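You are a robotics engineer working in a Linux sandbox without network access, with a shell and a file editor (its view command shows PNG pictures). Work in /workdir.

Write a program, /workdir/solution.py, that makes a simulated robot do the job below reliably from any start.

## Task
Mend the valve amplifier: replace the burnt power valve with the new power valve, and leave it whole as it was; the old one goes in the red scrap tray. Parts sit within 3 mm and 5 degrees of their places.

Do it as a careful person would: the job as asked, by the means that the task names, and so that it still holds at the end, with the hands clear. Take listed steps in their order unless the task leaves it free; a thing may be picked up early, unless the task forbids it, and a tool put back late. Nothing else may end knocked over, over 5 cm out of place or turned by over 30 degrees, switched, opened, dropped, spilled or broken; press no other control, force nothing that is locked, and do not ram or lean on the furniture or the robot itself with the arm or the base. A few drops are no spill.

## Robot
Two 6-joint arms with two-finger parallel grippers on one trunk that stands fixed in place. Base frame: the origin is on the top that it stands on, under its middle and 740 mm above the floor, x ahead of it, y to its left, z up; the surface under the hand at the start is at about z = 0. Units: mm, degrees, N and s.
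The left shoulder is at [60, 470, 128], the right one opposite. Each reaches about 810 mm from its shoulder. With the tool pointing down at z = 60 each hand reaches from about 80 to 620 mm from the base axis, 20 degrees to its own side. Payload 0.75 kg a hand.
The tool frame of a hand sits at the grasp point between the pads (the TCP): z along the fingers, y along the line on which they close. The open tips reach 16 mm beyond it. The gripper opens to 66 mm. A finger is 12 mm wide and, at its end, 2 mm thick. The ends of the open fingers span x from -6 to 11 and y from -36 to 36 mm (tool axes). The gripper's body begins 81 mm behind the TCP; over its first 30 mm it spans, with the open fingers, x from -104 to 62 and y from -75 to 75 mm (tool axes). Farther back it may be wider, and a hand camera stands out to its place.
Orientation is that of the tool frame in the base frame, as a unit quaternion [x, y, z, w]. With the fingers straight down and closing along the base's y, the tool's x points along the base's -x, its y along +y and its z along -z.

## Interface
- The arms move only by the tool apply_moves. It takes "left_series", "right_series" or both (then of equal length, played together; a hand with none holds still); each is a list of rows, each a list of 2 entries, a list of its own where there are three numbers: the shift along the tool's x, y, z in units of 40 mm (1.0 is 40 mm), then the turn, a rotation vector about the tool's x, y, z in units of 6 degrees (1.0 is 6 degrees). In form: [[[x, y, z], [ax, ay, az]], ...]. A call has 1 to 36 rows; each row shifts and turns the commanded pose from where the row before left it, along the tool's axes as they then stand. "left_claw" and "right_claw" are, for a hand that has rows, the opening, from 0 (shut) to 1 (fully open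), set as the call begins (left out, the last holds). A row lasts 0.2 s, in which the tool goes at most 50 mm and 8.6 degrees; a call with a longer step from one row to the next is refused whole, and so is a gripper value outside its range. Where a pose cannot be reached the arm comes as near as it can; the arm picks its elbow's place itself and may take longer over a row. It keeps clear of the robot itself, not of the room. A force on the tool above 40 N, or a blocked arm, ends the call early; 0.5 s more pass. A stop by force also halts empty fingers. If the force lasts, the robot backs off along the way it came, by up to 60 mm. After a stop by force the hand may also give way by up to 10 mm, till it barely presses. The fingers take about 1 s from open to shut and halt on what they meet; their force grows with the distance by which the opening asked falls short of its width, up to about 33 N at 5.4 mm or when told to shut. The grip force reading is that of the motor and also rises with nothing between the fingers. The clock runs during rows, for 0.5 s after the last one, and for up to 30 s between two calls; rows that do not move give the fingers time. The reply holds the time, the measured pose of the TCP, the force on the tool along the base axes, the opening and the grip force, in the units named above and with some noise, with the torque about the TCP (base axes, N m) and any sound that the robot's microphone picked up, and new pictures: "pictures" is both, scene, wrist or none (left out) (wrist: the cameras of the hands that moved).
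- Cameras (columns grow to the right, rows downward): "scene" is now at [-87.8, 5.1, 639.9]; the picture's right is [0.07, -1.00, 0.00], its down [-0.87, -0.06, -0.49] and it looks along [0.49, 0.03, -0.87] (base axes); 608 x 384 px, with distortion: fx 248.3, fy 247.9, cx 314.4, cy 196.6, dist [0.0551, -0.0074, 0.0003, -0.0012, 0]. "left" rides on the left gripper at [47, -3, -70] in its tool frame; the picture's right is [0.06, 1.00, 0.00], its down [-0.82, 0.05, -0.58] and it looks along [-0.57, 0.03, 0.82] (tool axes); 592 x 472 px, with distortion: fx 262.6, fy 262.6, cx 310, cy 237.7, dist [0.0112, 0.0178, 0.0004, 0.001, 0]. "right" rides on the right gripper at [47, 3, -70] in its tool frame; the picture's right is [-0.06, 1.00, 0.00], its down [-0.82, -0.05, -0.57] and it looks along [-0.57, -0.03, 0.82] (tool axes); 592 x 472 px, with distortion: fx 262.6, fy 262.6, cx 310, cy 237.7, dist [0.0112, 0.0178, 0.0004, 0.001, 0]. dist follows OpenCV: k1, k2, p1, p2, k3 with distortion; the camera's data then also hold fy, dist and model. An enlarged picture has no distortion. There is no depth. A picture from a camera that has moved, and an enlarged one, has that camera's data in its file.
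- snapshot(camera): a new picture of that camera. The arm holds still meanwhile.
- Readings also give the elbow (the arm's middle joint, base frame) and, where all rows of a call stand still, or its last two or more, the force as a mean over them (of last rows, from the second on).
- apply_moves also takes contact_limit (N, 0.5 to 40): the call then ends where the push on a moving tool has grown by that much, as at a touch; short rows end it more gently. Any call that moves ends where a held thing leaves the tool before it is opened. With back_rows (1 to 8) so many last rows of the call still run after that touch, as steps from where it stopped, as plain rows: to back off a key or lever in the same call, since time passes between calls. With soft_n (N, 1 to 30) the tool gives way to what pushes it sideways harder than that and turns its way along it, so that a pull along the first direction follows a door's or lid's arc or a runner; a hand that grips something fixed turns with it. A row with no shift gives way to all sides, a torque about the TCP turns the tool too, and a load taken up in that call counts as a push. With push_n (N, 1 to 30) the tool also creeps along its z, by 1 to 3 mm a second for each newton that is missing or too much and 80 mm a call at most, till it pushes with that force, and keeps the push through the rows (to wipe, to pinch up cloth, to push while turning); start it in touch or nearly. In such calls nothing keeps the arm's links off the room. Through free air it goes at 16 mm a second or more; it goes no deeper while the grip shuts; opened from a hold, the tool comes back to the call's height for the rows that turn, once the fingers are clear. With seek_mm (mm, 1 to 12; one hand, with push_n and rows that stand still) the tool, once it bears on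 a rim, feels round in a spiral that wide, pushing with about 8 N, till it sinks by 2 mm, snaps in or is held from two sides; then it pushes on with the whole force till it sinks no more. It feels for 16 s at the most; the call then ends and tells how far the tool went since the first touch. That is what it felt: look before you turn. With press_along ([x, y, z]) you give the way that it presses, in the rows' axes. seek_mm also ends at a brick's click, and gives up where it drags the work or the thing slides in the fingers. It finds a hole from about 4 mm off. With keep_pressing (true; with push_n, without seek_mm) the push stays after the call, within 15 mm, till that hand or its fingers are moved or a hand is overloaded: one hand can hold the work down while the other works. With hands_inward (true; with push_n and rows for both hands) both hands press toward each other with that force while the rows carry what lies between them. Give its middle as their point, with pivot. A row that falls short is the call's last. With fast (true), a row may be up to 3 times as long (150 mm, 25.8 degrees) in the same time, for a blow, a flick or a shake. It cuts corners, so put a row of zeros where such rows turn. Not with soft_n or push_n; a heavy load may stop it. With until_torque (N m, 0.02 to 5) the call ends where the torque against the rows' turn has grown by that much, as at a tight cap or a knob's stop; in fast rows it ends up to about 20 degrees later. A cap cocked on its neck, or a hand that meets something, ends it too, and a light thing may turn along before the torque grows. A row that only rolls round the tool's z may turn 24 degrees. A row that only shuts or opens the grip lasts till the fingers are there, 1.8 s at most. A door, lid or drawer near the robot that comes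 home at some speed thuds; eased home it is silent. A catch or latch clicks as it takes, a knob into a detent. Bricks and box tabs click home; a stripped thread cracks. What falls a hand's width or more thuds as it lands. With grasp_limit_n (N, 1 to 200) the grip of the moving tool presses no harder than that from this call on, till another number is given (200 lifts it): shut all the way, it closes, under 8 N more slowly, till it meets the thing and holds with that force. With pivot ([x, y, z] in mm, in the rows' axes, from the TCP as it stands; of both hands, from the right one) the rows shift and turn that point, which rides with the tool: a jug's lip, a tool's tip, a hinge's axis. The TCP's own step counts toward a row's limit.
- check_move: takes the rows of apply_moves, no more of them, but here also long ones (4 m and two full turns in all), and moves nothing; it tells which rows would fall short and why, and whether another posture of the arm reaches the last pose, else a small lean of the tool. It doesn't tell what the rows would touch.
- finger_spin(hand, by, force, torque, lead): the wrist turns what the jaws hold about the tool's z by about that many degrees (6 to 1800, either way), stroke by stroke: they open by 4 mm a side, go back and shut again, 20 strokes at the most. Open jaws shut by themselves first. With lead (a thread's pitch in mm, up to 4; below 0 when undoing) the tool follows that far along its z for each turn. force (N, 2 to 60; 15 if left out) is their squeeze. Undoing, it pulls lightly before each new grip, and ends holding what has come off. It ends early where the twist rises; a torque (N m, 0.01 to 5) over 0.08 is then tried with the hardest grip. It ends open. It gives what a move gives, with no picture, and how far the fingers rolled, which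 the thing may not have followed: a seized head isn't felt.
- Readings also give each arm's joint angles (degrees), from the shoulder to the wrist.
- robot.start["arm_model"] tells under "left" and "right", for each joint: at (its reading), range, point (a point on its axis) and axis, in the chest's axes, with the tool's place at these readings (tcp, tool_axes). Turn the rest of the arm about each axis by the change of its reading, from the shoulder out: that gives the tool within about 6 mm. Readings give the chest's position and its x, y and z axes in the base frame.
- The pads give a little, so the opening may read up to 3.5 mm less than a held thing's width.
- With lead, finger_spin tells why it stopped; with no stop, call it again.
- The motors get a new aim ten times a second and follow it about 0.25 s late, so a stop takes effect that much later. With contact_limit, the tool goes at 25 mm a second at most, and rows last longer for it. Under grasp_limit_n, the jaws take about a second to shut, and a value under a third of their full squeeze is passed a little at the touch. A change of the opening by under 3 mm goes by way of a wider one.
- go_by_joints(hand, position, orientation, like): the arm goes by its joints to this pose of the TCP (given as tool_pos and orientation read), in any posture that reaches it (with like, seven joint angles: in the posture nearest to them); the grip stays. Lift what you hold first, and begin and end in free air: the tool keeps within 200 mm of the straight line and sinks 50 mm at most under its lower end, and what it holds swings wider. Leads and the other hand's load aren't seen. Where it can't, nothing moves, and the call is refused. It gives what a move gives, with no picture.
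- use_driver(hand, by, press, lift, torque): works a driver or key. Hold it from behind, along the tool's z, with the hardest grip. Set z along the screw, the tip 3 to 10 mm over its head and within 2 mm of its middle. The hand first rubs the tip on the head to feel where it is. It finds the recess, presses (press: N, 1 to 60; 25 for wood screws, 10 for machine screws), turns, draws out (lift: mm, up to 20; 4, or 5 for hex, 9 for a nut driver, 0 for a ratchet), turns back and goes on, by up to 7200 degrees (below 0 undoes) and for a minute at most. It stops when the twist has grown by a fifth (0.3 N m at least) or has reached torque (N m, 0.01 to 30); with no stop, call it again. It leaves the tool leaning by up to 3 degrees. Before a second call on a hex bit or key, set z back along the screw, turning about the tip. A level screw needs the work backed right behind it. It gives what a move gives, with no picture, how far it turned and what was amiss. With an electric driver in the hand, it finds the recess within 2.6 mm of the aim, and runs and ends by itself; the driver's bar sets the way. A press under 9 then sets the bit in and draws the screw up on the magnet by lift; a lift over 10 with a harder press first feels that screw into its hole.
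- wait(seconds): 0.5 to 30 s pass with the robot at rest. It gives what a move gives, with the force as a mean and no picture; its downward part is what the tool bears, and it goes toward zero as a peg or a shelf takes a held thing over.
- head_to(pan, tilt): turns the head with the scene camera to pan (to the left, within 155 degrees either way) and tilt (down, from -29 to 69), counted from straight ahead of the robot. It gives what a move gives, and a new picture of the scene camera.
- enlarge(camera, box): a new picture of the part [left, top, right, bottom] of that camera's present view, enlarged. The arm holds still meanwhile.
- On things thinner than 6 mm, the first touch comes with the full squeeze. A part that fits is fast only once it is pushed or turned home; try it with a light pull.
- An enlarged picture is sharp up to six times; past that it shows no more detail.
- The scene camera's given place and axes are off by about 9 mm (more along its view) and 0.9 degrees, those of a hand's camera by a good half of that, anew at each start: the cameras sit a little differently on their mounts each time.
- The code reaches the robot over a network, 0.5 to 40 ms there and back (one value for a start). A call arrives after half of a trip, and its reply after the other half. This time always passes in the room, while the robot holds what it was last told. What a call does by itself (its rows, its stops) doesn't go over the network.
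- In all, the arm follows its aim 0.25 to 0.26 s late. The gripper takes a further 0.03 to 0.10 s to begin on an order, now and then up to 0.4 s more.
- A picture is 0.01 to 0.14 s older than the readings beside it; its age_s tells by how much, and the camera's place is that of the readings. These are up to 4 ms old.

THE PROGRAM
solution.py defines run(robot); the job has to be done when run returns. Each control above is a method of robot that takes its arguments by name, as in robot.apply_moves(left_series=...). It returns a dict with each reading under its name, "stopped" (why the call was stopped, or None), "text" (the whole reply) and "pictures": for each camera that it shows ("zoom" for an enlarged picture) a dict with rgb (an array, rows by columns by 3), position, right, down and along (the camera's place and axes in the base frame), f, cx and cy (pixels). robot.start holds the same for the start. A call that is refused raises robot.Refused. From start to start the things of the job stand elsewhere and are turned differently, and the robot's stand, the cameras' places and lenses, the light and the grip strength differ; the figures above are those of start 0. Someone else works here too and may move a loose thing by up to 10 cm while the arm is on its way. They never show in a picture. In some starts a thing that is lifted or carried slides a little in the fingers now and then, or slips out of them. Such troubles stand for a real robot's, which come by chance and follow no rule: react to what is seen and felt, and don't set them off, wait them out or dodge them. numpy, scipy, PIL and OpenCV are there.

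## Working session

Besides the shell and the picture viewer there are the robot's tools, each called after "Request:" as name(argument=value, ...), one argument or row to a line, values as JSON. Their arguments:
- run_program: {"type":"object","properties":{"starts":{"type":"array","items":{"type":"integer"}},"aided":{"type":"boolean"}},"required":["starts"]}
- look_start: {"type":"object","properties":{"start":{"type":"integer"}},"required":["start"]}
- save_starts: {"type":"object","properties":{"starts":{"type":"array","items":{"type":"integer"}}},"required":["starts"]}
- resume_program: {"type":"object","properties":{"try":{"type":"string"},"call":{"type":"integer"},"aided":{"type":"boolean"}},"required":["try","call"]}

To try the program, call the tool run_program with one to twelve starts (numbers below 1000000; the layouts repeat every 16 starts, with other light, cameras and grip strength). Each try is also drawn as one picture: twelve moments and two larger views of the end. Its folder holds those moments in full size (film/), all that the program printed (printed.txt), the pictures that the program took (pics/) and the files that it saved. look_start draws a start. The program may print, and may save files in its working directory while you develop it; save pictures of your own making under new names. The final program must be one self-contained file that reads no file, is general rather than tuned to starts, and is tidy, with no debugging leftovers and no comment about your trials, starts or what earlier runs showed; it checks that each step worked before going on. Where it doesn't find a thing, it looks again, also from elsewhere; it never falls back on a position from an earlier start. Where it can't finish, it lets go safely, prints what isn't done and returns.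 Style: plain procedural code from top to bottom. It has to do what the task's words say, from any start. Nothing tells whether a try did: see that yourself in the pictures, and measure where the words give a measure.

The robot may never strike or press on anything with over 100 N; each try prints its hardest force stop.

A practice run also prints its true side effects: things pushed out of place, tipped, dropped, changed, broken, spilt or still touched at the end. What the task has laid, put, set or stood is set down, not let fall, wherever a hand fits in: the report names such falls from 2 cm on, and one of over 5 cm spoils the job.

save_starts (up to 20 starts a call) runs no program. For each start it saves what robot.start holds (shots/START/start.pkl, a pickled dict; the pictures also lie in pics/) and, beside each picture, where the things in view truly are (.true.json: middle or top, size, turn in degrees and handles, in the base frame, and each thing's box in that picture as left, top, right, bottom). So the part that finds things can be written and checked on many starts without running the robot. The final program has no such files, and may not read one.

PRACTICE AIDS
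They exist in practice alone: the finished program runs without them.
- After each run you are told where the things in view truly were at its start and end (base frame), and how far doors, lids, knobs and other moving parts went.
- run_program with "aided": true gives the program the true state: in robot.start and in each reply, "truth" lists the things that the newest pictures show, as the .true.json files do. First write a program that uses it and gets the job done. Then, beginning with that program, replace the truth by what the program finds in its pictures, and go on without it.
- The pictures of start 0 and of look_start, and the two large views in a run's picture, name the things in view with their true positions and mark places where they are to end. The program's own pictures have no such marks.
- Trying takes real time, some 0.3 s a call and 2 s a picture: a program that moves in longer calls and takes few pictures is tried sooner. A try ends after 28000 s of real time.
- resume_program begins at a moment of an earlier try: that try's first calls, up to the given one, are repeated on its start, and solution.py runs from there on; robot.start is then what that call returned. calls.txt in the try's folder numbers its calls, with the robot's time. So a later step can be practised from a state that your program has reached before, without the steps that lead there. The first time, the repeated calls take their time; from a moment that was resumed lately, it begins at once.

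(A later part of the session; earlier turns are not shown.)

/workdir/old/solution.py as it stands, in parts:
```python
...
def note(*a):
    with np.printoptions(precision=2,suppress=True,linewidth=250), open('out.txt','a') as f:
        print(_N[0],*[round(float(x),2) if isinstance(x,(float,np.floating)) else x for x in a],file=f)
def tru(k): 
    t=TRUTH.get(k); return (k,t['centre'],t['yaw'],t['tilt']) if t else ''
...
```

Request:
run_program(
  starts=[86,87,88,89,90,91,92,93,94,95,96,97],
)

```text
start 86: the program ran to its end; ended at 427 s after 189 calls; force stops 0; side effects: none; picture: runs/024_start86/film.png
truly, at the start (base frame, mm): grey valve amplifier middle [206.0, -16.0, 67.0], turned -96.0 degrees; red driver valve middle [168.0, 49.0, 90.0], turned -96.0 degrees; new power valve middle [35.0, -203.0, 46.0], turned 125.0 degrees; brown rectifier valve middle [155.0, -71.0, 94.0], turned -96.0 degrees; black valve cage middle [161.0, -11.0, 118.0], turned -96.0 degrees; burnt power valve middle [161.0, -11.0, 98.0], turned -96.0 degrees; red scrap tray top [121.0, 245.0, 4.0], turned -96.0 degrees; wooden valve holder middle [127.0, -269.0, 12.0], turned -76.0 degrees; red scrap tray middle [121.0, 245.0, 15.0], turned -96.0 degrees; red t-shirt middle [512.0, -423.0, 44.0], its own corners (two of the hem, then the upper outer ends) [[418.0, -430.0, 3.0], [522.0, -404.0, 2.0], [431.0, -551.0, 12.0], [443.0, -363.0, 1.0]], the middle of its top edge [622.0, -455.0, 5.0], 12% lying open; blue polishing cloth middle [472.0, 438.0, 1.0], its own corners [[344.0, 569.0, 2.0], [339.0, 320.0, 1.0], [592.0, 312.0, 1.0], [596.0, 562.0, 1.0]], 100% lying open
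truly, at the end (base frame, mm): grey valve amplifier middle [206.0, -16.0, 67.0], turned -96.0 degrees; red driver valve middle [168.0, 49.0, 90.0], turned -96.0 degrees; new power valve middle [161.0, -11.0, 98.0], turned -97.0 degrees; brown rectifier valve middle [155.0, -71.0, 94.0], turned -96.0 degrees; black valve cage middle [161.0, -11.0, 118.0], turned -97.0 degrees; burnt power valve middle [122.0, 242.0, 19.0], turned 153.0 degrees; red scrap tray top [121.0, 245.0, 4.0], turned -96.0 degrees; red t-shirt middle [512.0, -423.0, 44.0], its own corners (two of the hem, then the upper outer ends) [[418.0, -430.0, 3.0], [522.0, -404.0, 2.0], [431.0, -551.0, 12.0], [443.0, -363.0, 1.0]], the middle of its top edge [622.0, -455.0, 5.0], 12% lying open; blue polishing cloth middle [472.0, 438.0, 1.0], its own corners [[344.0, 569.0, 2.0], [339.0, 320.0, 1.0], [592.0, 312.0, 1.0], [596.0, 562.0, 1.0]], 100% lying open; wooden valve holder middle [127.0, -269.0, 12.0], turned -76.0 degrees; red scrap tray middle [121.0, 245.0, 15.0], turned -96.0 degrees
Trouble while trying to put the cage back: the cage slipped out of the fingers

start 87: the program ran to its end; ended at 387 s after 163 calls; force stops 0; side effects: none; picture: runs/024_start87/film.png
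truly, at the start (base frame, mm): grey valve amplifier middle [256.0, -116.0, 67.0], turned -98.0 degrees; red driver valve middle [220.0, -50.0, 90.0], turned -98.0 degrees; new power valve middle [262.0, -434.0, 46.0], turned -31.0 degrees; brown rectifier valve middle [203.0, -169.0, 94.0], turned -98.0 degrees; black valve cage middle [211.0, -110.0, 118.0], turned -98.0 degrees; burnt power valve middle [211.0, -110.0, 98.0], turned -98.0 degrees; red scrap tray top [120.0, 151.0, 4.0], turned -82.0 degrees; wooden valve holder middle [181.0, -364.0, 12.0], turned -91.0 degrees; blue polishing cloth middle [472.0, 338.0, 1.0], its own corners [[344.0, 469.0, 2.0], [339.0, 220.0, 1.0], [592.0, 212.0, 1.0], [596.0, 462.0, 1.0]], 100% lying open; red t-shirt middle [512.0, -523.0, 44.0], its own corners (two of the hem, then the upper outer ends) [[418.0, -530.0, 3.0], [522.0, -504.0, 2.0], [431.0, -651.0, 12.0], [443.0, -463.0, 1.0]], the middle of its top edge [622.0, -555.0, 5.0], 12% lying open
truly, at the end (base frame, mm): grey valve amplifier middle [256.0, -116.0, 67.0], turned -98.0 degrees; red driver valve middle [220.0, -50.0, 90.0], turned -98.0 degrees; new power valve middle [211.0, -110.0, 98.0], turned -98.0 degrees; brown rectifier valve middle [203.0, -169.0, 94.0], turned -98.0 degrees; black valve cage middle [211.0, -110.0, 118.0], turned -98.0 degrees; burnt power valve middle [119.0, 150.0, 20.0], turned -54.0 degrees; red scrap tray top [119.0, 151.0, 4.0], turned -82.0 degrees; wooden valve holder middle [181.0, -364.0, 12.0], turned -91.0 degrees; blue polishing cloth middle [472.0, 338.0, 1.0], its own corners [[344.0, 469.0, 2.0], [339.0, 220.0, 1.0], [592.0, 212.0, 1.0], [596.0, 462.0, 1.0]], 100% lying open; red t-shirt middle [512.0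, -523.0, 44.0], its own corners (two of the hem, then the upper outer ends) [[418.0, -530.0, 3.0], [522.0, -504.0, 2.0], [431.0, -651.0, 12.0], [443.0, -463.0, 1.0]], the middle of its top edge [622.0, -555.0, 5.0], 12% lying open; red scrap tray middle [119.0, 151.0, 15.0], turned -82.0 degrees

start 88: the program ran to its end; ended at 396 s after 173 calls; force stops 0; side effects: none; picture: runs/024_start88/film.png
truly, at the start (base frame, mm): grey valve amplifier middle [264.0, -23.0, 67.0], turned -71.0 degrees; red driver valve middle [202.0, 19.0, 90.0], turned -71.0 degrees; new power valve middle [190.0, -319.0, 46.0], turned 6.0 degrees; brown rectifier valve middle [242.0, -94.0, 94.0], turned -71.0 degrees; black valve cage middle [222.0, -38.0, 118.0], turned -71.0 degrees; burnt power valve middle [222.0, -38.0, 98.0], turned -71.0 degrees; red scrap tray top [69.0, 250.0, 4.0], turned -78.0 degrees; wooden valve holder middle [120.0, -265.0, 12.0], turned -88.0 degrees; blue polishing cloth middle [472.0, 438.0, 1.0], its own corners [[344.0, 569.0, 2.0], [339.0, 320.0, 1.0], [592.0, 313.0, 1.0], [596.0, 562.0, 1.0]], 100% lying open; red t-shirt middle [512.0, -422.0, 44.0], its own corners (two of the hem, then the upper outer ends) [[418.0, -430.0, 3.0], [522.0, -404.0, 2.0], [431.0, -551.0, 12.0], [443.0, -363.0, 1.0]], the middle of its top edge [622.0, -454.0, 5.0], 12% lying open
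truly, at the end (base frame, mm): grey valve amplifier middle [264.0, -23.0, 67.0], turned -71.0 degrees; red driver valve middle [202.0, 19.0, 90.0], turned -71.0 degrees; new power valve middle [222.0, -38.0, 98.0], turned -71.0 degrees; brown rectifier valve middle [242.0, -94.0, 94.0], turned -71.0 degrees; black valve cage middle [222.0, -38.0, 118.0], turned -71.0 degrees; burnt power valve middle [62.0, 255.0, 19.0], turned 162.0 degrees; red scrap tray top [69.0, 250.0, 4.0], turned -78.0 degrees; red t-shirt middle [512.0, -422.0, 44.0], its own corners (two of the hem, then the upper outer ends) [[418.0, -430.0, 3.0], [522.0, -404.0, 2.0], [431.0, -551.0, 12.0], [443.0, -363.0, 1.0]], the middle of its top edge [622.0, -454.0, 5.0], 12% lying open; blue polishing cloth middle [472.0, 438.0, 1.0], its own corners [[344.0, 569.0, 2.0], [339.0, 320.0, 1.0], [592.0, 313.0, 1.0], [596.0, 562.0, 1.0]], 100% lying open; wooden valve holder middle [120.0, -265.0, 12.0], turned -88.0 degrees; red scrap tray middle [69.0, 250.0, 15.0], turned -78.0 degrees

start 89: the program ran to its end; ended at 550 s after 244 calls; force stops 0; side effects: none; picture: runs/024_start89/film.png
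truly, at the start (base frame, mm): grey valve amplifier middle [236.0, -8.0, 67.0], turned -86.0 degrees; red driver valve middle [187.0, 49.0, 90.0], turned -86.0 degrees; new power valve middle [285.0, -231.0, 46.0], turned -45.0 degrees; brown rectifier valve middle [196.0, -71.0, 94.0], turned -86.0 degrees; black valve cage middle [191.0, -11.0, 118.0], turned -86.0 degrees; burnt power valve middle [191.0, -11.0, 98.0], turned -86.0 degrees; red scrap tray top [65.0, 282.0, 4.0], turned -108.0 degrees; red t-shirt middle [512.0, -422.0, 44.0], its own corners (two of the hem, then the upper outer ends) [[418.0, -430.0, 3.0], [522.0, -404.0, 2.0], [431.0, -551.0, 12.0], [443.0, -363.0, 1.0]], the middle of its top edge [622.0, -454.0, 5.0], 12% lying open; red scrap tray middle [65.0, 282.0, 15.0], turned -108.0 degrees; blue polishing cloth middle [472.0, 438.0, 1.0], its own corners [[344.0, 569.0, 2.0], [339.0, 320.0, 1.0], [592.0, 313.0, 1.0], [596.0, 562.0, 1.0]], 100% lying open; wooden valve holder middle [85.0, -275.0, 12.0], turned -90.0 degrees
truly, at the end (base frame, mm): grey valve amplifier middle [236.0, -8.0, 67.0], turned -86.0 degrees; red driver valve middle [187.0, 49.0, 90.0], turned -86.0 degrees; new power valve middle [191.0, -11.0, 98.0], turned -87.0 degrees; brown rectifier valve middle [196.0, -71.0, 94.0], turned -86.0 degrees; black valve cage middle [191.0, -11.0, 118.0], turned -86.0 degrees; burnt power valve middle [54.0, 285.0, 19.0], turned -14.0 degrees; red scrap tray top [65.0, 283.0, 4.0], turned -108.0 degrees; red t-shirt middle [512.0, -422.0, 44.0], its own corners (two of the hem, then the upper outer ends) [[418.0, -430.0, 3.0], [522.0, -404.0, 2.0], [431.0, -551.0, 12.0], [443.0, -363.0, 1.0]], the middle of its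 top edge [622.0, -454.0, 5.0], 12% lying open; blue polishing cloth middle [463.0, 436.0, 1.0], its own corners [[339.0, 567.0, 2.0], [330.0, 321.0, 1.0], [577.0, 308.0, 1.0], [591.0, 555.0, 1.0]], 100% lying open; wooden valve holder middle [85.0, -275.0, 12.0], turned -90.0 degrees; red scrap tray middle [65.0, 283.0, 15.0], turned -108.0 degrees
Trouble while trying to put the cage back: the cage slipped out of the fingers
Trouble while trying to put the cage back: the cage slipped out of the fingers

start 90: the program ran to its end; ended at 380 s after 165 calls; force stops 0; side effects: none; picture: runs/024_start90/film.png
truly, at the start (base frame, mm): grey valve amplifier middle [255.0, -69.0, 67.0], turned -167.0 degrees; red driver valve middle [303.0, -12.0, 90.0], turned -167.0 degrees; new power valve middle [194.0, -315.0, 46.0], turned -157.0 degrees; brown rectifier valve middle [186.0, -39.0, 94.0], turned -167.0 degrees; black valve cage middle [245.0, -26.0, 118.0], turned -167.0 degrees; burnt power valve middle [245.0, -26.0, 98.0], turned -167.0 degrees; red scrap tray top [127.0, 244.0, 4.0], turned -101.0 degrees; red t-shirt middle [512.0, -423.0, 44.0], its own corners (two of the hem, then the upper outer ends) [[418.0, -430.0, 3.0], [522.0, -404.0, 2.0], [431.0, -551.0, 12.0], [443.0, -363.0, 1.0]], the middle of its top edge [622.0, -455.0, 5.0], 12% lying open; wooden valve holder middle [116.0, -278.0, 12.0], turned -84.0 degrees; red scrap tray middle [127.0, 244.0, 15.0], turned -101.0 degrees
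truly, at the end (base frame, mm): grey valve amplifier middle [255.0, -69.0, 67.0], turned -167.0 degrees; red driver valve middle [303.0, -12.0, 90.0], turned -167.0 degrees; new power valve middle [245.0, -26.0, 98.0], turned -167.0 degrees; brown rectifier valve middle [186.0, -39.0, 94.0], turned -167.0 degrees; black valve cage middle [245.0, -26.0, 118.0], turned -167.0 degrees; burnt power valve middle [123.0, 242.0, 19.0], turned 161.0 degrees; red scrap tray top [127.0, 244.0, 4.0], turned -101.0 degrees; red t-shirt middle [512.0, -423.0, 44.0], its own corners (two of the hem, then the upper outer ends) [[418.0, -430.0, 3.0], [522.0, -404.0, 2.0], [431.0, -551.0, 12.0], [443.0, -363.0, 1.0]], the middle of its top edge [622.0, -455.0, 5.0], 12% lying open; blue polishing cloth middle [472.0, 438.0, 1.0], its own corners [[344.0, 569.0, 2.0], [339.0, 320.0, 1.0], [592.0, 312.0, 1.0], [596.0, 562.0, 1.0]], 100% lying open; wooden valve holder middle [116.0, -278.0, 12.0], turned -84.0 degrees; red scrap tray middle [127.0, 244.0, 15.0], turned -101.0 degrees

start 91: the program ran to its end; ended at 381 s after 170 calls; force stops 0; side effects: none; picture: runs/024_start91/film.png
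truly, at the start (base frame, mm): grey valve amplifier middle [281.0, -34.0, 67.0], turned -122.0 degrees; red driver valve middle [275.0, 40.0, 90.0], turned -122.0 degrees; new power valve middle [239.0, -337.0, 46.0], turned -36.0 degrees; brown rectifier valve middle [211.0, -61.0, 94.0], turned -122.0 degrees; black valve cage middle [243.0, -11.0, 118.0], turned -122.0 degrees; burnt power valve middle [243.0, -11.0, 98.0], turned -122.0 degrees; red scrap tray top [67.0, 283.0, 4.0], turned -72.0 degrees; red t-shirt middle [512.0, -422.0, 44.0], its own corners (two of the hem, then the upper outer ends) [[418.0, -430.0, 3.0], [522.0, -404.0, 2.0], [431.0, -551.0, 12.0], [443.0, -363.0, 1.0]], the middle of its top edge [622.0, -454.0, 5.0], 12% lying open; red scrap tray middle [67.0, 283.0, 15.0], turned -72.0 degrees; wooden valve holder middle [89.0, -273.0, 12.0], turned -89.0 degrees
truly, at the end (base frame, mm): grey valve amplifier middle [281.0, -34.0, 67.0], turned -122.0 degrees; red driver valve middle [275.0, 40.0, 90.0], turned -122.0 degrees; new power valve middle [243.0, -11.0, 98.0], turned -123.0 degrees; brown rectifier valve middle [211.0, -61.0, 94.0], turned -122.0 degrees; black valve cage middle [243.0, -11.0, 118.0], turned -122.0 degrees; burnt power valve middle [65.0, 282.0, 19.0], turned 29.0 degrees; red scrap tray top [67.0, 283.0, 4.0], turned -72.0 degrees; red t-shirt middle [512.0, -422.0, 44.0], its own corners (two of the hem, then the upper outer ends) [[418.0, -430.0, 3.0], [522.0, -404.0, 2.0], [431.0, -551.0, 12.0], [443.0, -363.0, 1.0]], the middle of its top edge [622.0, -454.0, 5.0], 12% lying open; blue polishing cloth middle [472.0, 438.0, 1.0], its own corners [[344.0, 569.0, 2.0], [339.0, 320.0, 1.0], [592.0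, 313.0, 1.0], [596.0, 562.0, 1.0]], 100% lying open; wooden valve holder middle [89.0, -273.0, 12.0], turned -89.0 degrees; red scrap tray middle [67.0, 283.0, 15.0], turned -72.0 degrees

start 92: the program ran to its end; ended at 361 s after 158 calls; force stops 0; side effects: none; picture: runs/024_start92/film.png
truly, at the start (base frame, mm): grey valve amplifier middle [255.0, 8.0, 67.0], turned -90.0 degrees; red driver valve middle [210.0, 68.0, 90.0], turned -90.0 degrees; new power valve middle [97.0, -190.0, 46.0], turned -144.0 degrees; brown rectifier valve middle [210.0, -52.0, 94.0], turned -90.0 degrees; black valve cage middle [210.0, 8.0, 118.0], turned -90.0 degrees; burnt power valve middle [210.0, 8.0, 98.0], turned -90.0 degrees; red scrap tray top [71.0, 244.0, 4.0], turned -72.0 degrees; wooden valve holder middle [166.0, -301.0, 12.0], turned -66.0 degrees; red scrap tray middle [71.0, 244.0, 15.0], turned -72.0 degrees; blue polishing cloth middle [472.0, 438.0, 1.0], its own corners [[344.0, 569.0, 2.0], [339.0, 320.0, 1.0], [592.0, 312.0, 1.0], [596.0, 562.0, 1.0]], 100% lying open
truly, at the end (base frame, mm): grey valve amplifier middle [255.0, 8.0, 67.0], turned -90.0 degrees; red driver valve middle [210.0, 68.0, 90.0], turned -90.0 degrees; new power valve middle [210.0, 8.0, 98.0], turned -90.0 degrees; brown rectifier valve middle [210.0, -52.0, 94.0], turned -90.0 degrees; black valve cage middle [210.0, 8.0, 118.0], turned -90.0 degrees; burnt power valve middle [78.0, 247.0, 19.0], turned -166.0 degrees; red scrap tray top [71.0, 244.0, 4.0], turned -72.0 degrees; red t-shirt middle [512.0, -423.0, 44.0], its own corners (two of the hem, then the upper outer ends) [[418.0, -430.0, 3.0], [522.0, -404.0, 2.0], [431.0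, -551.0, 12.0], [443.0, -363.0, 1.0]], the middle of its top edge [622.0, -455.0, 5.0], 12% lying open; blue polishing cloth middle [472.0, 438.0, 1.0], its own corners [[344.0, 569.0, 2.0], [339.0, 320.0, 1.0], [592.0, 312.0, 1.0], [596.0, 562.0, 1.0]], 100% lying open; wooden valve holder middle [166.0, -301.0, 12.0], turned -66.0 degrees; red scrap tray middle [71.0, 244.0, 15.0], turned -72.0 degrees

start 93: the program ran to its end; ended at 455 s after 211 calls; force stops 0; side effects: none; picture: runs/024_start93/film.png
truly, at the start (base frame, mm): grey valve amplifier middle [273.0, -19.0, 67.0], turned -112.0 degrees; red driver valve middle [255.0, 54.0, 90.0], turned -112.0 degrees; new power valve middle [33.0, -83.0, 46.0], turned -165.0 degrees; brown rectifier valve middle [209.0, -57.0, 94.0], turned -112.0 degrees; black valve cage middle [232.0, -2.0, 118.0], turned -112.0 degrees; burnt power valve middle [232.0, -2.0, 98.0], turned -112.0 degrees; red scrap tray top [167.0, 257.0, 4.0], turned -90.0 degrees; red scrap tray middle [167.0, 257.0, 15.0], turned -90.0 degrees; wooden valve holder middle [159.0, -289.0, 12.0], turned -81.0 degrees
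truly, at the end (base frame, mm): grey valve amplifier middle [273.0, -19.0, 67.0], turned -112.0 degrees; red driver valve middle [255.0, 54.0, 90.0], turned -112.0 degrees; new power valve middle [232.0, -2.0, 98.0], turned -112.0 degrees; brown rectifier valve middle [209.0, -57.0, 94.0], turned -112.0 degrees; black valve cage middle [232.0, -2.0, 118.0], turned -112.0 degrees; burnt power valve middle [166.0, 257.0, 19.0], turned 169.0 degrees; red scrap tray top [167.0, 257.0, 4.0], turned -90.0 degrees; red t-shirt middle [512.0, -422.0, 44.0], its own corners (two of the hem, then the upper outer ends) [[418.0, -430.0, 3.0], [522.0, -404.0, 2.0], [431.0, -551.0, 12.0], [443.0, -363.0, 1.0]], the middle of its top edge [622.0, -454.0, 5.0], 12% lying open; blue polishing cloth middle [472.0, 438.0, 1.0], its own corners [[344.0, 569.0, 2.0], [339.0, 320.0, 1.0], [592.0, 313.0, 1.0], [596.0, 562.0, 1.0]], 100% lying open; wooden valve holder middle [159.0, -289.0, 12.0], turned -81.0 degrees; red scrap tray middle [167.0, 257.0, 15.0], turned -90.0 degrees

start 94: the program ran to its end; ended at 453 s after 200 calls; force stops 0; side effects: none; picture: runs/024_start94/film.png
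truly, at the start (base frame, mm): grey valve amplifier middle [225.0, -24.0, 67.0], turned -124.0 degrees; red driver valve middle [221.0, 51.0, 90.0], turned -124.0 degrees; new power valve middle [33.0, -255.0, 15.0], turned -95.0 degrees; brown rectifier valve middle [154.0, -48.0, 94.0], turned -124.0 degrees; black valve cage middle [187.0, 2.0, 118.0], turned -124.0 degrees; burnt power valve middle [187.0, 2.0, 98.0], turned -124.0 degrees; red scrap tray top [201.0, 259.0, 4.0], turned -89.0 degrees; red scrap tray middle [201.0, 259.0, 15.0], turned -89.0 degrees; wooden valve holder middle [145.0, -260.0, 12.0], turned -85.0 degrees
truly, at the end (base frame, mm): grey valve amplifier middle [225.0, -24.0, 67.0], turned -124.0 degrees; red driver valve middle [221.0, 51.0, 90.0], turned -124.0 degrees; new power valve middle [187.0, 2.0, 98.0], turned -125.0 degrees; brown rectifier valve middle [154.0, -48.0, 94.0], turned -124.0 degrees; black valve cage middle [187.0, 2.0, 118.0], turned -124.0 degrees; burnt power valve middle [201.0, 257.0, 20.0], turned -31.0 degrees; red scrap tray top [201.0, 258.0, 4.0], turned -89.0 degrees; red t-shirt middle [512.0, -423.0, 44.0], its own corners (two of the hem, then the upper outer ends) [[418.0, -430.0, 3.0], [522.0, -404.0, 2.0], [431.0, -551.0, 12.0], [443.0, -363.0, 1.0]], the middle of its top edge [622.0, -455.0, 5.0], 12% lying open; blue polishing cloth middle [472.0, 438.0, 1.0], its own corners [[344.0, 569.0, 2.0], [339.0, 320.0, 1.0], [592.0, 312.0, 1.0], [596.0, 562.0, 1.0]], 100% lying open; red scrap tray middle [201.0, 258.0, 15.0], turned -89.0 degrees; wooden valve holder middle [145.0, -260.0, 12.0], turned -85.0 degrees

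start 95: the program ran to its end; ended at 396 s after 163 calls; force stops 0; side effects: none; picture: runs/024_start95/film.png
truly, at the start (base frame, mm): grey valve amplifier middle [277.0, -22.0, 67.0], turned -120.0 degrees; red driver valve middle [267.0, 53.0, 90.0], turned -120.0 degrees; new power valve middle [240.0, -234.0, 46.0], turned -11.0 degrees; brown rectifier valve middle [208.0, -51.0, 94.0], turned -120.0 degrees; black valve cage middle [237.0, 1.0, 118.0], turned -120.0 degrees; burnt power valve middle [237.0, 1.0, 98.0], turned -120.0 degrees; red scrap tray top [133.0, 259.0, 4.0], turned -92.0 degrees; wooden valve holder middle [126.0, -267.0, 12.0], turned -84.0 degrees; red scrap tray middle [133.0, 259.0, 15.0], turned -92.0 degrees
truly, at the end (base frame, mm): grey valve amplifier middle [276.0, -22.0, 67.0], turned -120.0 degrees; red driver valve middle [267.0, 53.0, 90.0], turned -120.0 degrees; new power valve middle [237.0, 1.0, 98.0], turned -120.0 degrees; brown rectifier valve middle [208.0, -51.0, 94.0], turned -120.0 degrees; black valve cage middle [237.0, 1.0, 118.0], turned -120.0 degrees; burnt power valve middle [123.0, 260.0, 19.0], turned 2.0 degrees; red scrap tray top [133.0, 259.0, 4.0], turned -92.0 degrees; red t-shirt middle [512.0, -423.0, 44.0], its own corners (two of the hem, then the upper outer ends) [[418.0, -430.0, 3.0], [522.0, -404.0, 2.0], [431.0, -551.0, 12.0], [443.0, -363.0, 1.0]], the middle of its top edge [622.0, -455.0, 5.0], 12% lying open; blue polishing cloth middle [472.0, 438.0, 1.0], its own corners [[344.0, 569.0, 2.0], [339.0, 320.0, 1.0], [592.0, 312.0, 1.0], [596.0, 562.0, 1.0]], 100% lying open; wooden valve holder middle [126.0, -267.0, 12.0], turned -84.0 degrees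; red scrap tray middle [133.0, 259.0, 15.0], turned -92.0 degrees

start 96: the program ran to its end; ended at 358 s after 153 calls; force stops 0; side effects: none; picture: runs/024_start96/film.png
truly, at the start (base frame, mm): grey valve amplifier middle [237.0, 24.0, 67.0], turned -70.0 degrees; red driver valve middle [174.0, 65.0, 90.0], turned -70.0 degrees; new power valve middle [211.0, -300.0, 46.0], turned 166.0 degrees; brown rectifier valve middle [216.0, -47.0, 94.0], turned -70.0 degrees; black valve cage middle [195.0, 9.0, 118.0], turned -70.0 degrees; burnt power valve middle [195.0, 9.0, 98.0], turned -70.0 degrees; red scrap tray top [210.0, 296.0, 4.0], turned -90.0 degrees; wooden valve holder middle [178.0, -212.0, 12.0], turned -97.0 degrees; red scrap tray middle [210.0, 296.0, 15.0], turned -90.0 degrees
truly, at the end (base frame, mm): grey valve amplifier middle [237.0, 24.0, 67.0], turned -70.0 degrees; red driver valve middle [174.0, 65.0, 90.0], turned -70.0 degrees; new power valve middle [195.0, 9.0, 98.0], turned -70.0 degrees; brown rectifier valve middle [216.0, -47.0, 94.0], turned -70.0 degrees; black valve cage middle [195.0, 9.0, 118.0], turned -70.0 degrees; burnt power valve middle [202.0, 303.0, 20.0], turned -170.0 degrees; red scrap tray top [210.0, 296.0, 4.0], turned -90.0 degrees; red t-shirt middle [512.0, -373.0, 44.0], its own corners (two of the hem, then the upper outer ends) [[418.0, -380.0, 3.0], [522.0, -354.0, 2.0], [431.0, -501.0, 12.0], [443.0, -313.0, 1.0]], the middle of its top edge [622.0, -405.0, 5.0], 12% lying open; red scrap tray middle [210.0, 296.0, 15.0], turned -90.0 degrees; blue polishing cloth middle [472.0, 488.0, 1.0], its own corners [[344.0, 619.0, 2.0], [340.0, 370.0, 1.0],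 [592.0, 362.0, 1.0], [596.0, 612.0, 1.0]], 100% lying open; wooden valve holder middle [178.0, -212.0, 12.0], turned -97.0 degrees

start 97: the program ran to its end; ended at 354 s after 153 calls; force stops 0; side effects: none; picture: runs/024_start97/film.png
truly, at the start (base frame, mm): grey valve amplifier middle [237.0, -30.0, 67.0], turned -71.0 degrees; red driver valve middle [175.0, 12.0, 90.0], turned -71.0 degrees; new power valve middle [49.0, -248.0, 46.0], turned -151.0 degrees; brown rectifier valve middle [214.0, -102.0, 94.0], turned -71.0 degrees; black valve cage middle [194.0, -45.0, 118.0], turned -71.0 degrees; burnt power valve middle [194.0, -45.0, 98.0], turned -71.0 degrees; red scrap tray top [129.0, 244.0, 4.0], turned -100.0 degrees; wooden valve holder middle [169.0, -290.0, 12.0], turned -62.0 degrees; blue polishing cloth middle [472.0, 438.0, 1.0], its own corners [[344.0, 569.0, 2.0], [339.0, 320.0, 1.0], [592.0, 312.0, 1.0], [596.0, 562.0, 1.0]], 100% lying open; red scrap tray middle [129.0, 244.0, 15.0], turned -100.0 degrees
truly, at the end (base frame, mm): grey valve amplifier middle [237.0, -30.0, 67.0], turned -71.0 degrees; red driver valve middle [175.0, 12.0, 90.0], turned -71.0 degrees; new power valve middle [194.0, -45.0, 98.0], turned -71.0 degrees; brown rectifier valve middle [214.0, -102.0, 94.0], turned -71.0 degrees; black valve cage middle [194.0, -45.0, 118.0], turned -71.0 degrees; burnt power valve middle [125.0, 248.0, 19.0], turned -40.0 degrees; red scrap tray top [129.0, 244.0, 4.0], turned -100.0 degrees; red t-shirt middle [512.0, -423.0, 44.0], its own corners (two of the hem, then the upper outer ends) [[418.0, -430.0, 3.0], [522.0, -404.0, 2.0], [431.0, -551.0, 12.0], [443.0, -363.0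, 1.0]], the middle of its top edge [622.0, -455.0, 5.0], 12% lying open; blue polishing cloth middle [472.0, 438.0, 1.0], its own corners [[344.0, 569.0, 2.0], [339.0, 320.0, 1.0], [592.0, 312.0, 1.0], [596.0, 562.0, 1.0]], 100% lying open; wooden valve holder middle [169.0, -290.0, 12.0], turned -62.0 degrees; red scrap tray middle [129.0, 244.0, 15.0], turned -100.0 degrees
```

View /workdir/runs/024_start89/film.png

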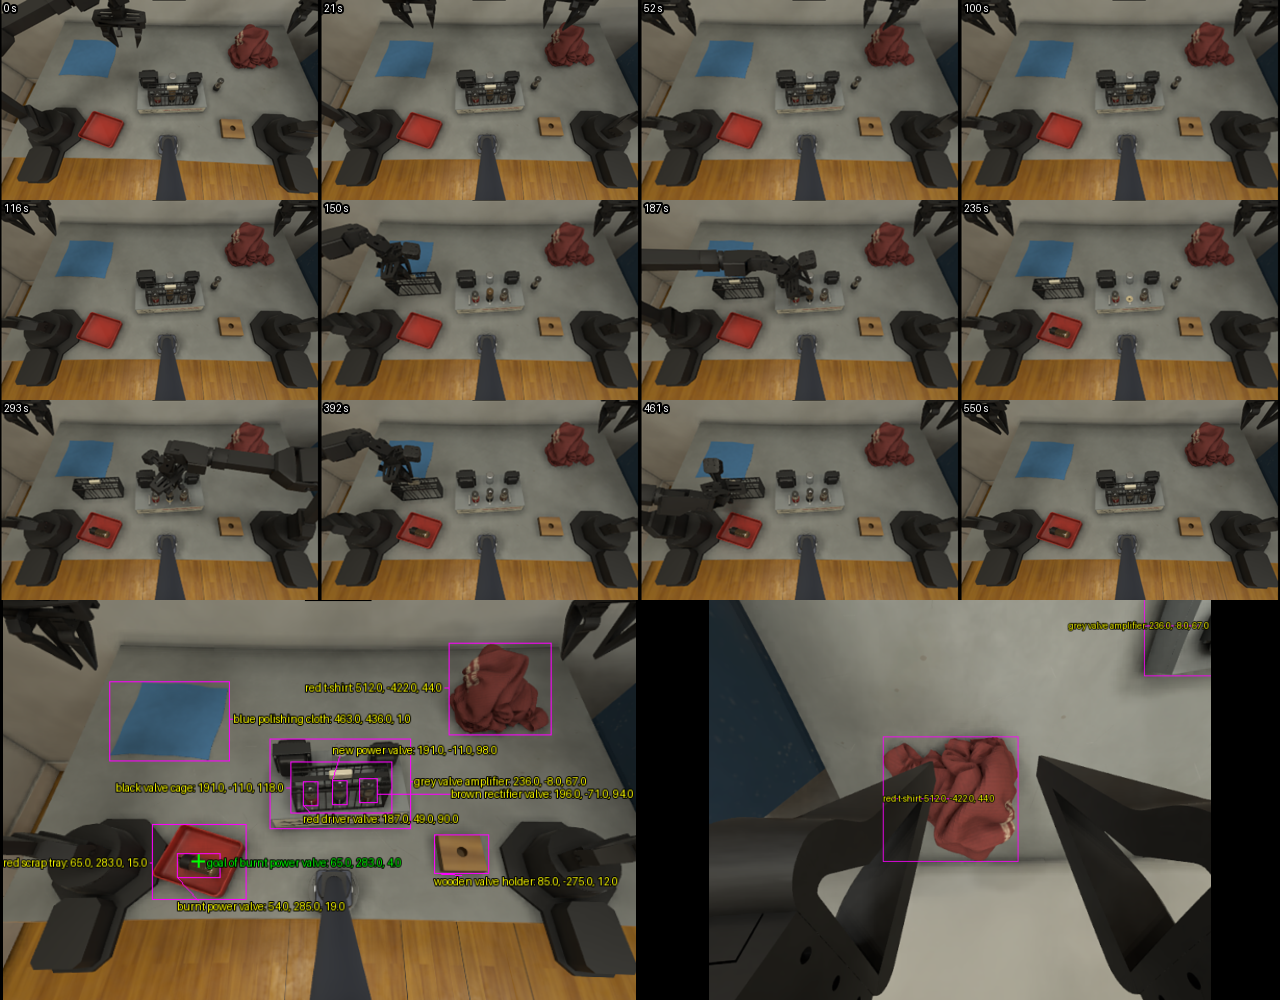

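```bash
cd /workdir; cmp solution.py runs/024_start97/solution.py && echo same; grep -c "note(\|tru(\|DEV\|open(\|truth" solution.py
```

```text
same
0
```

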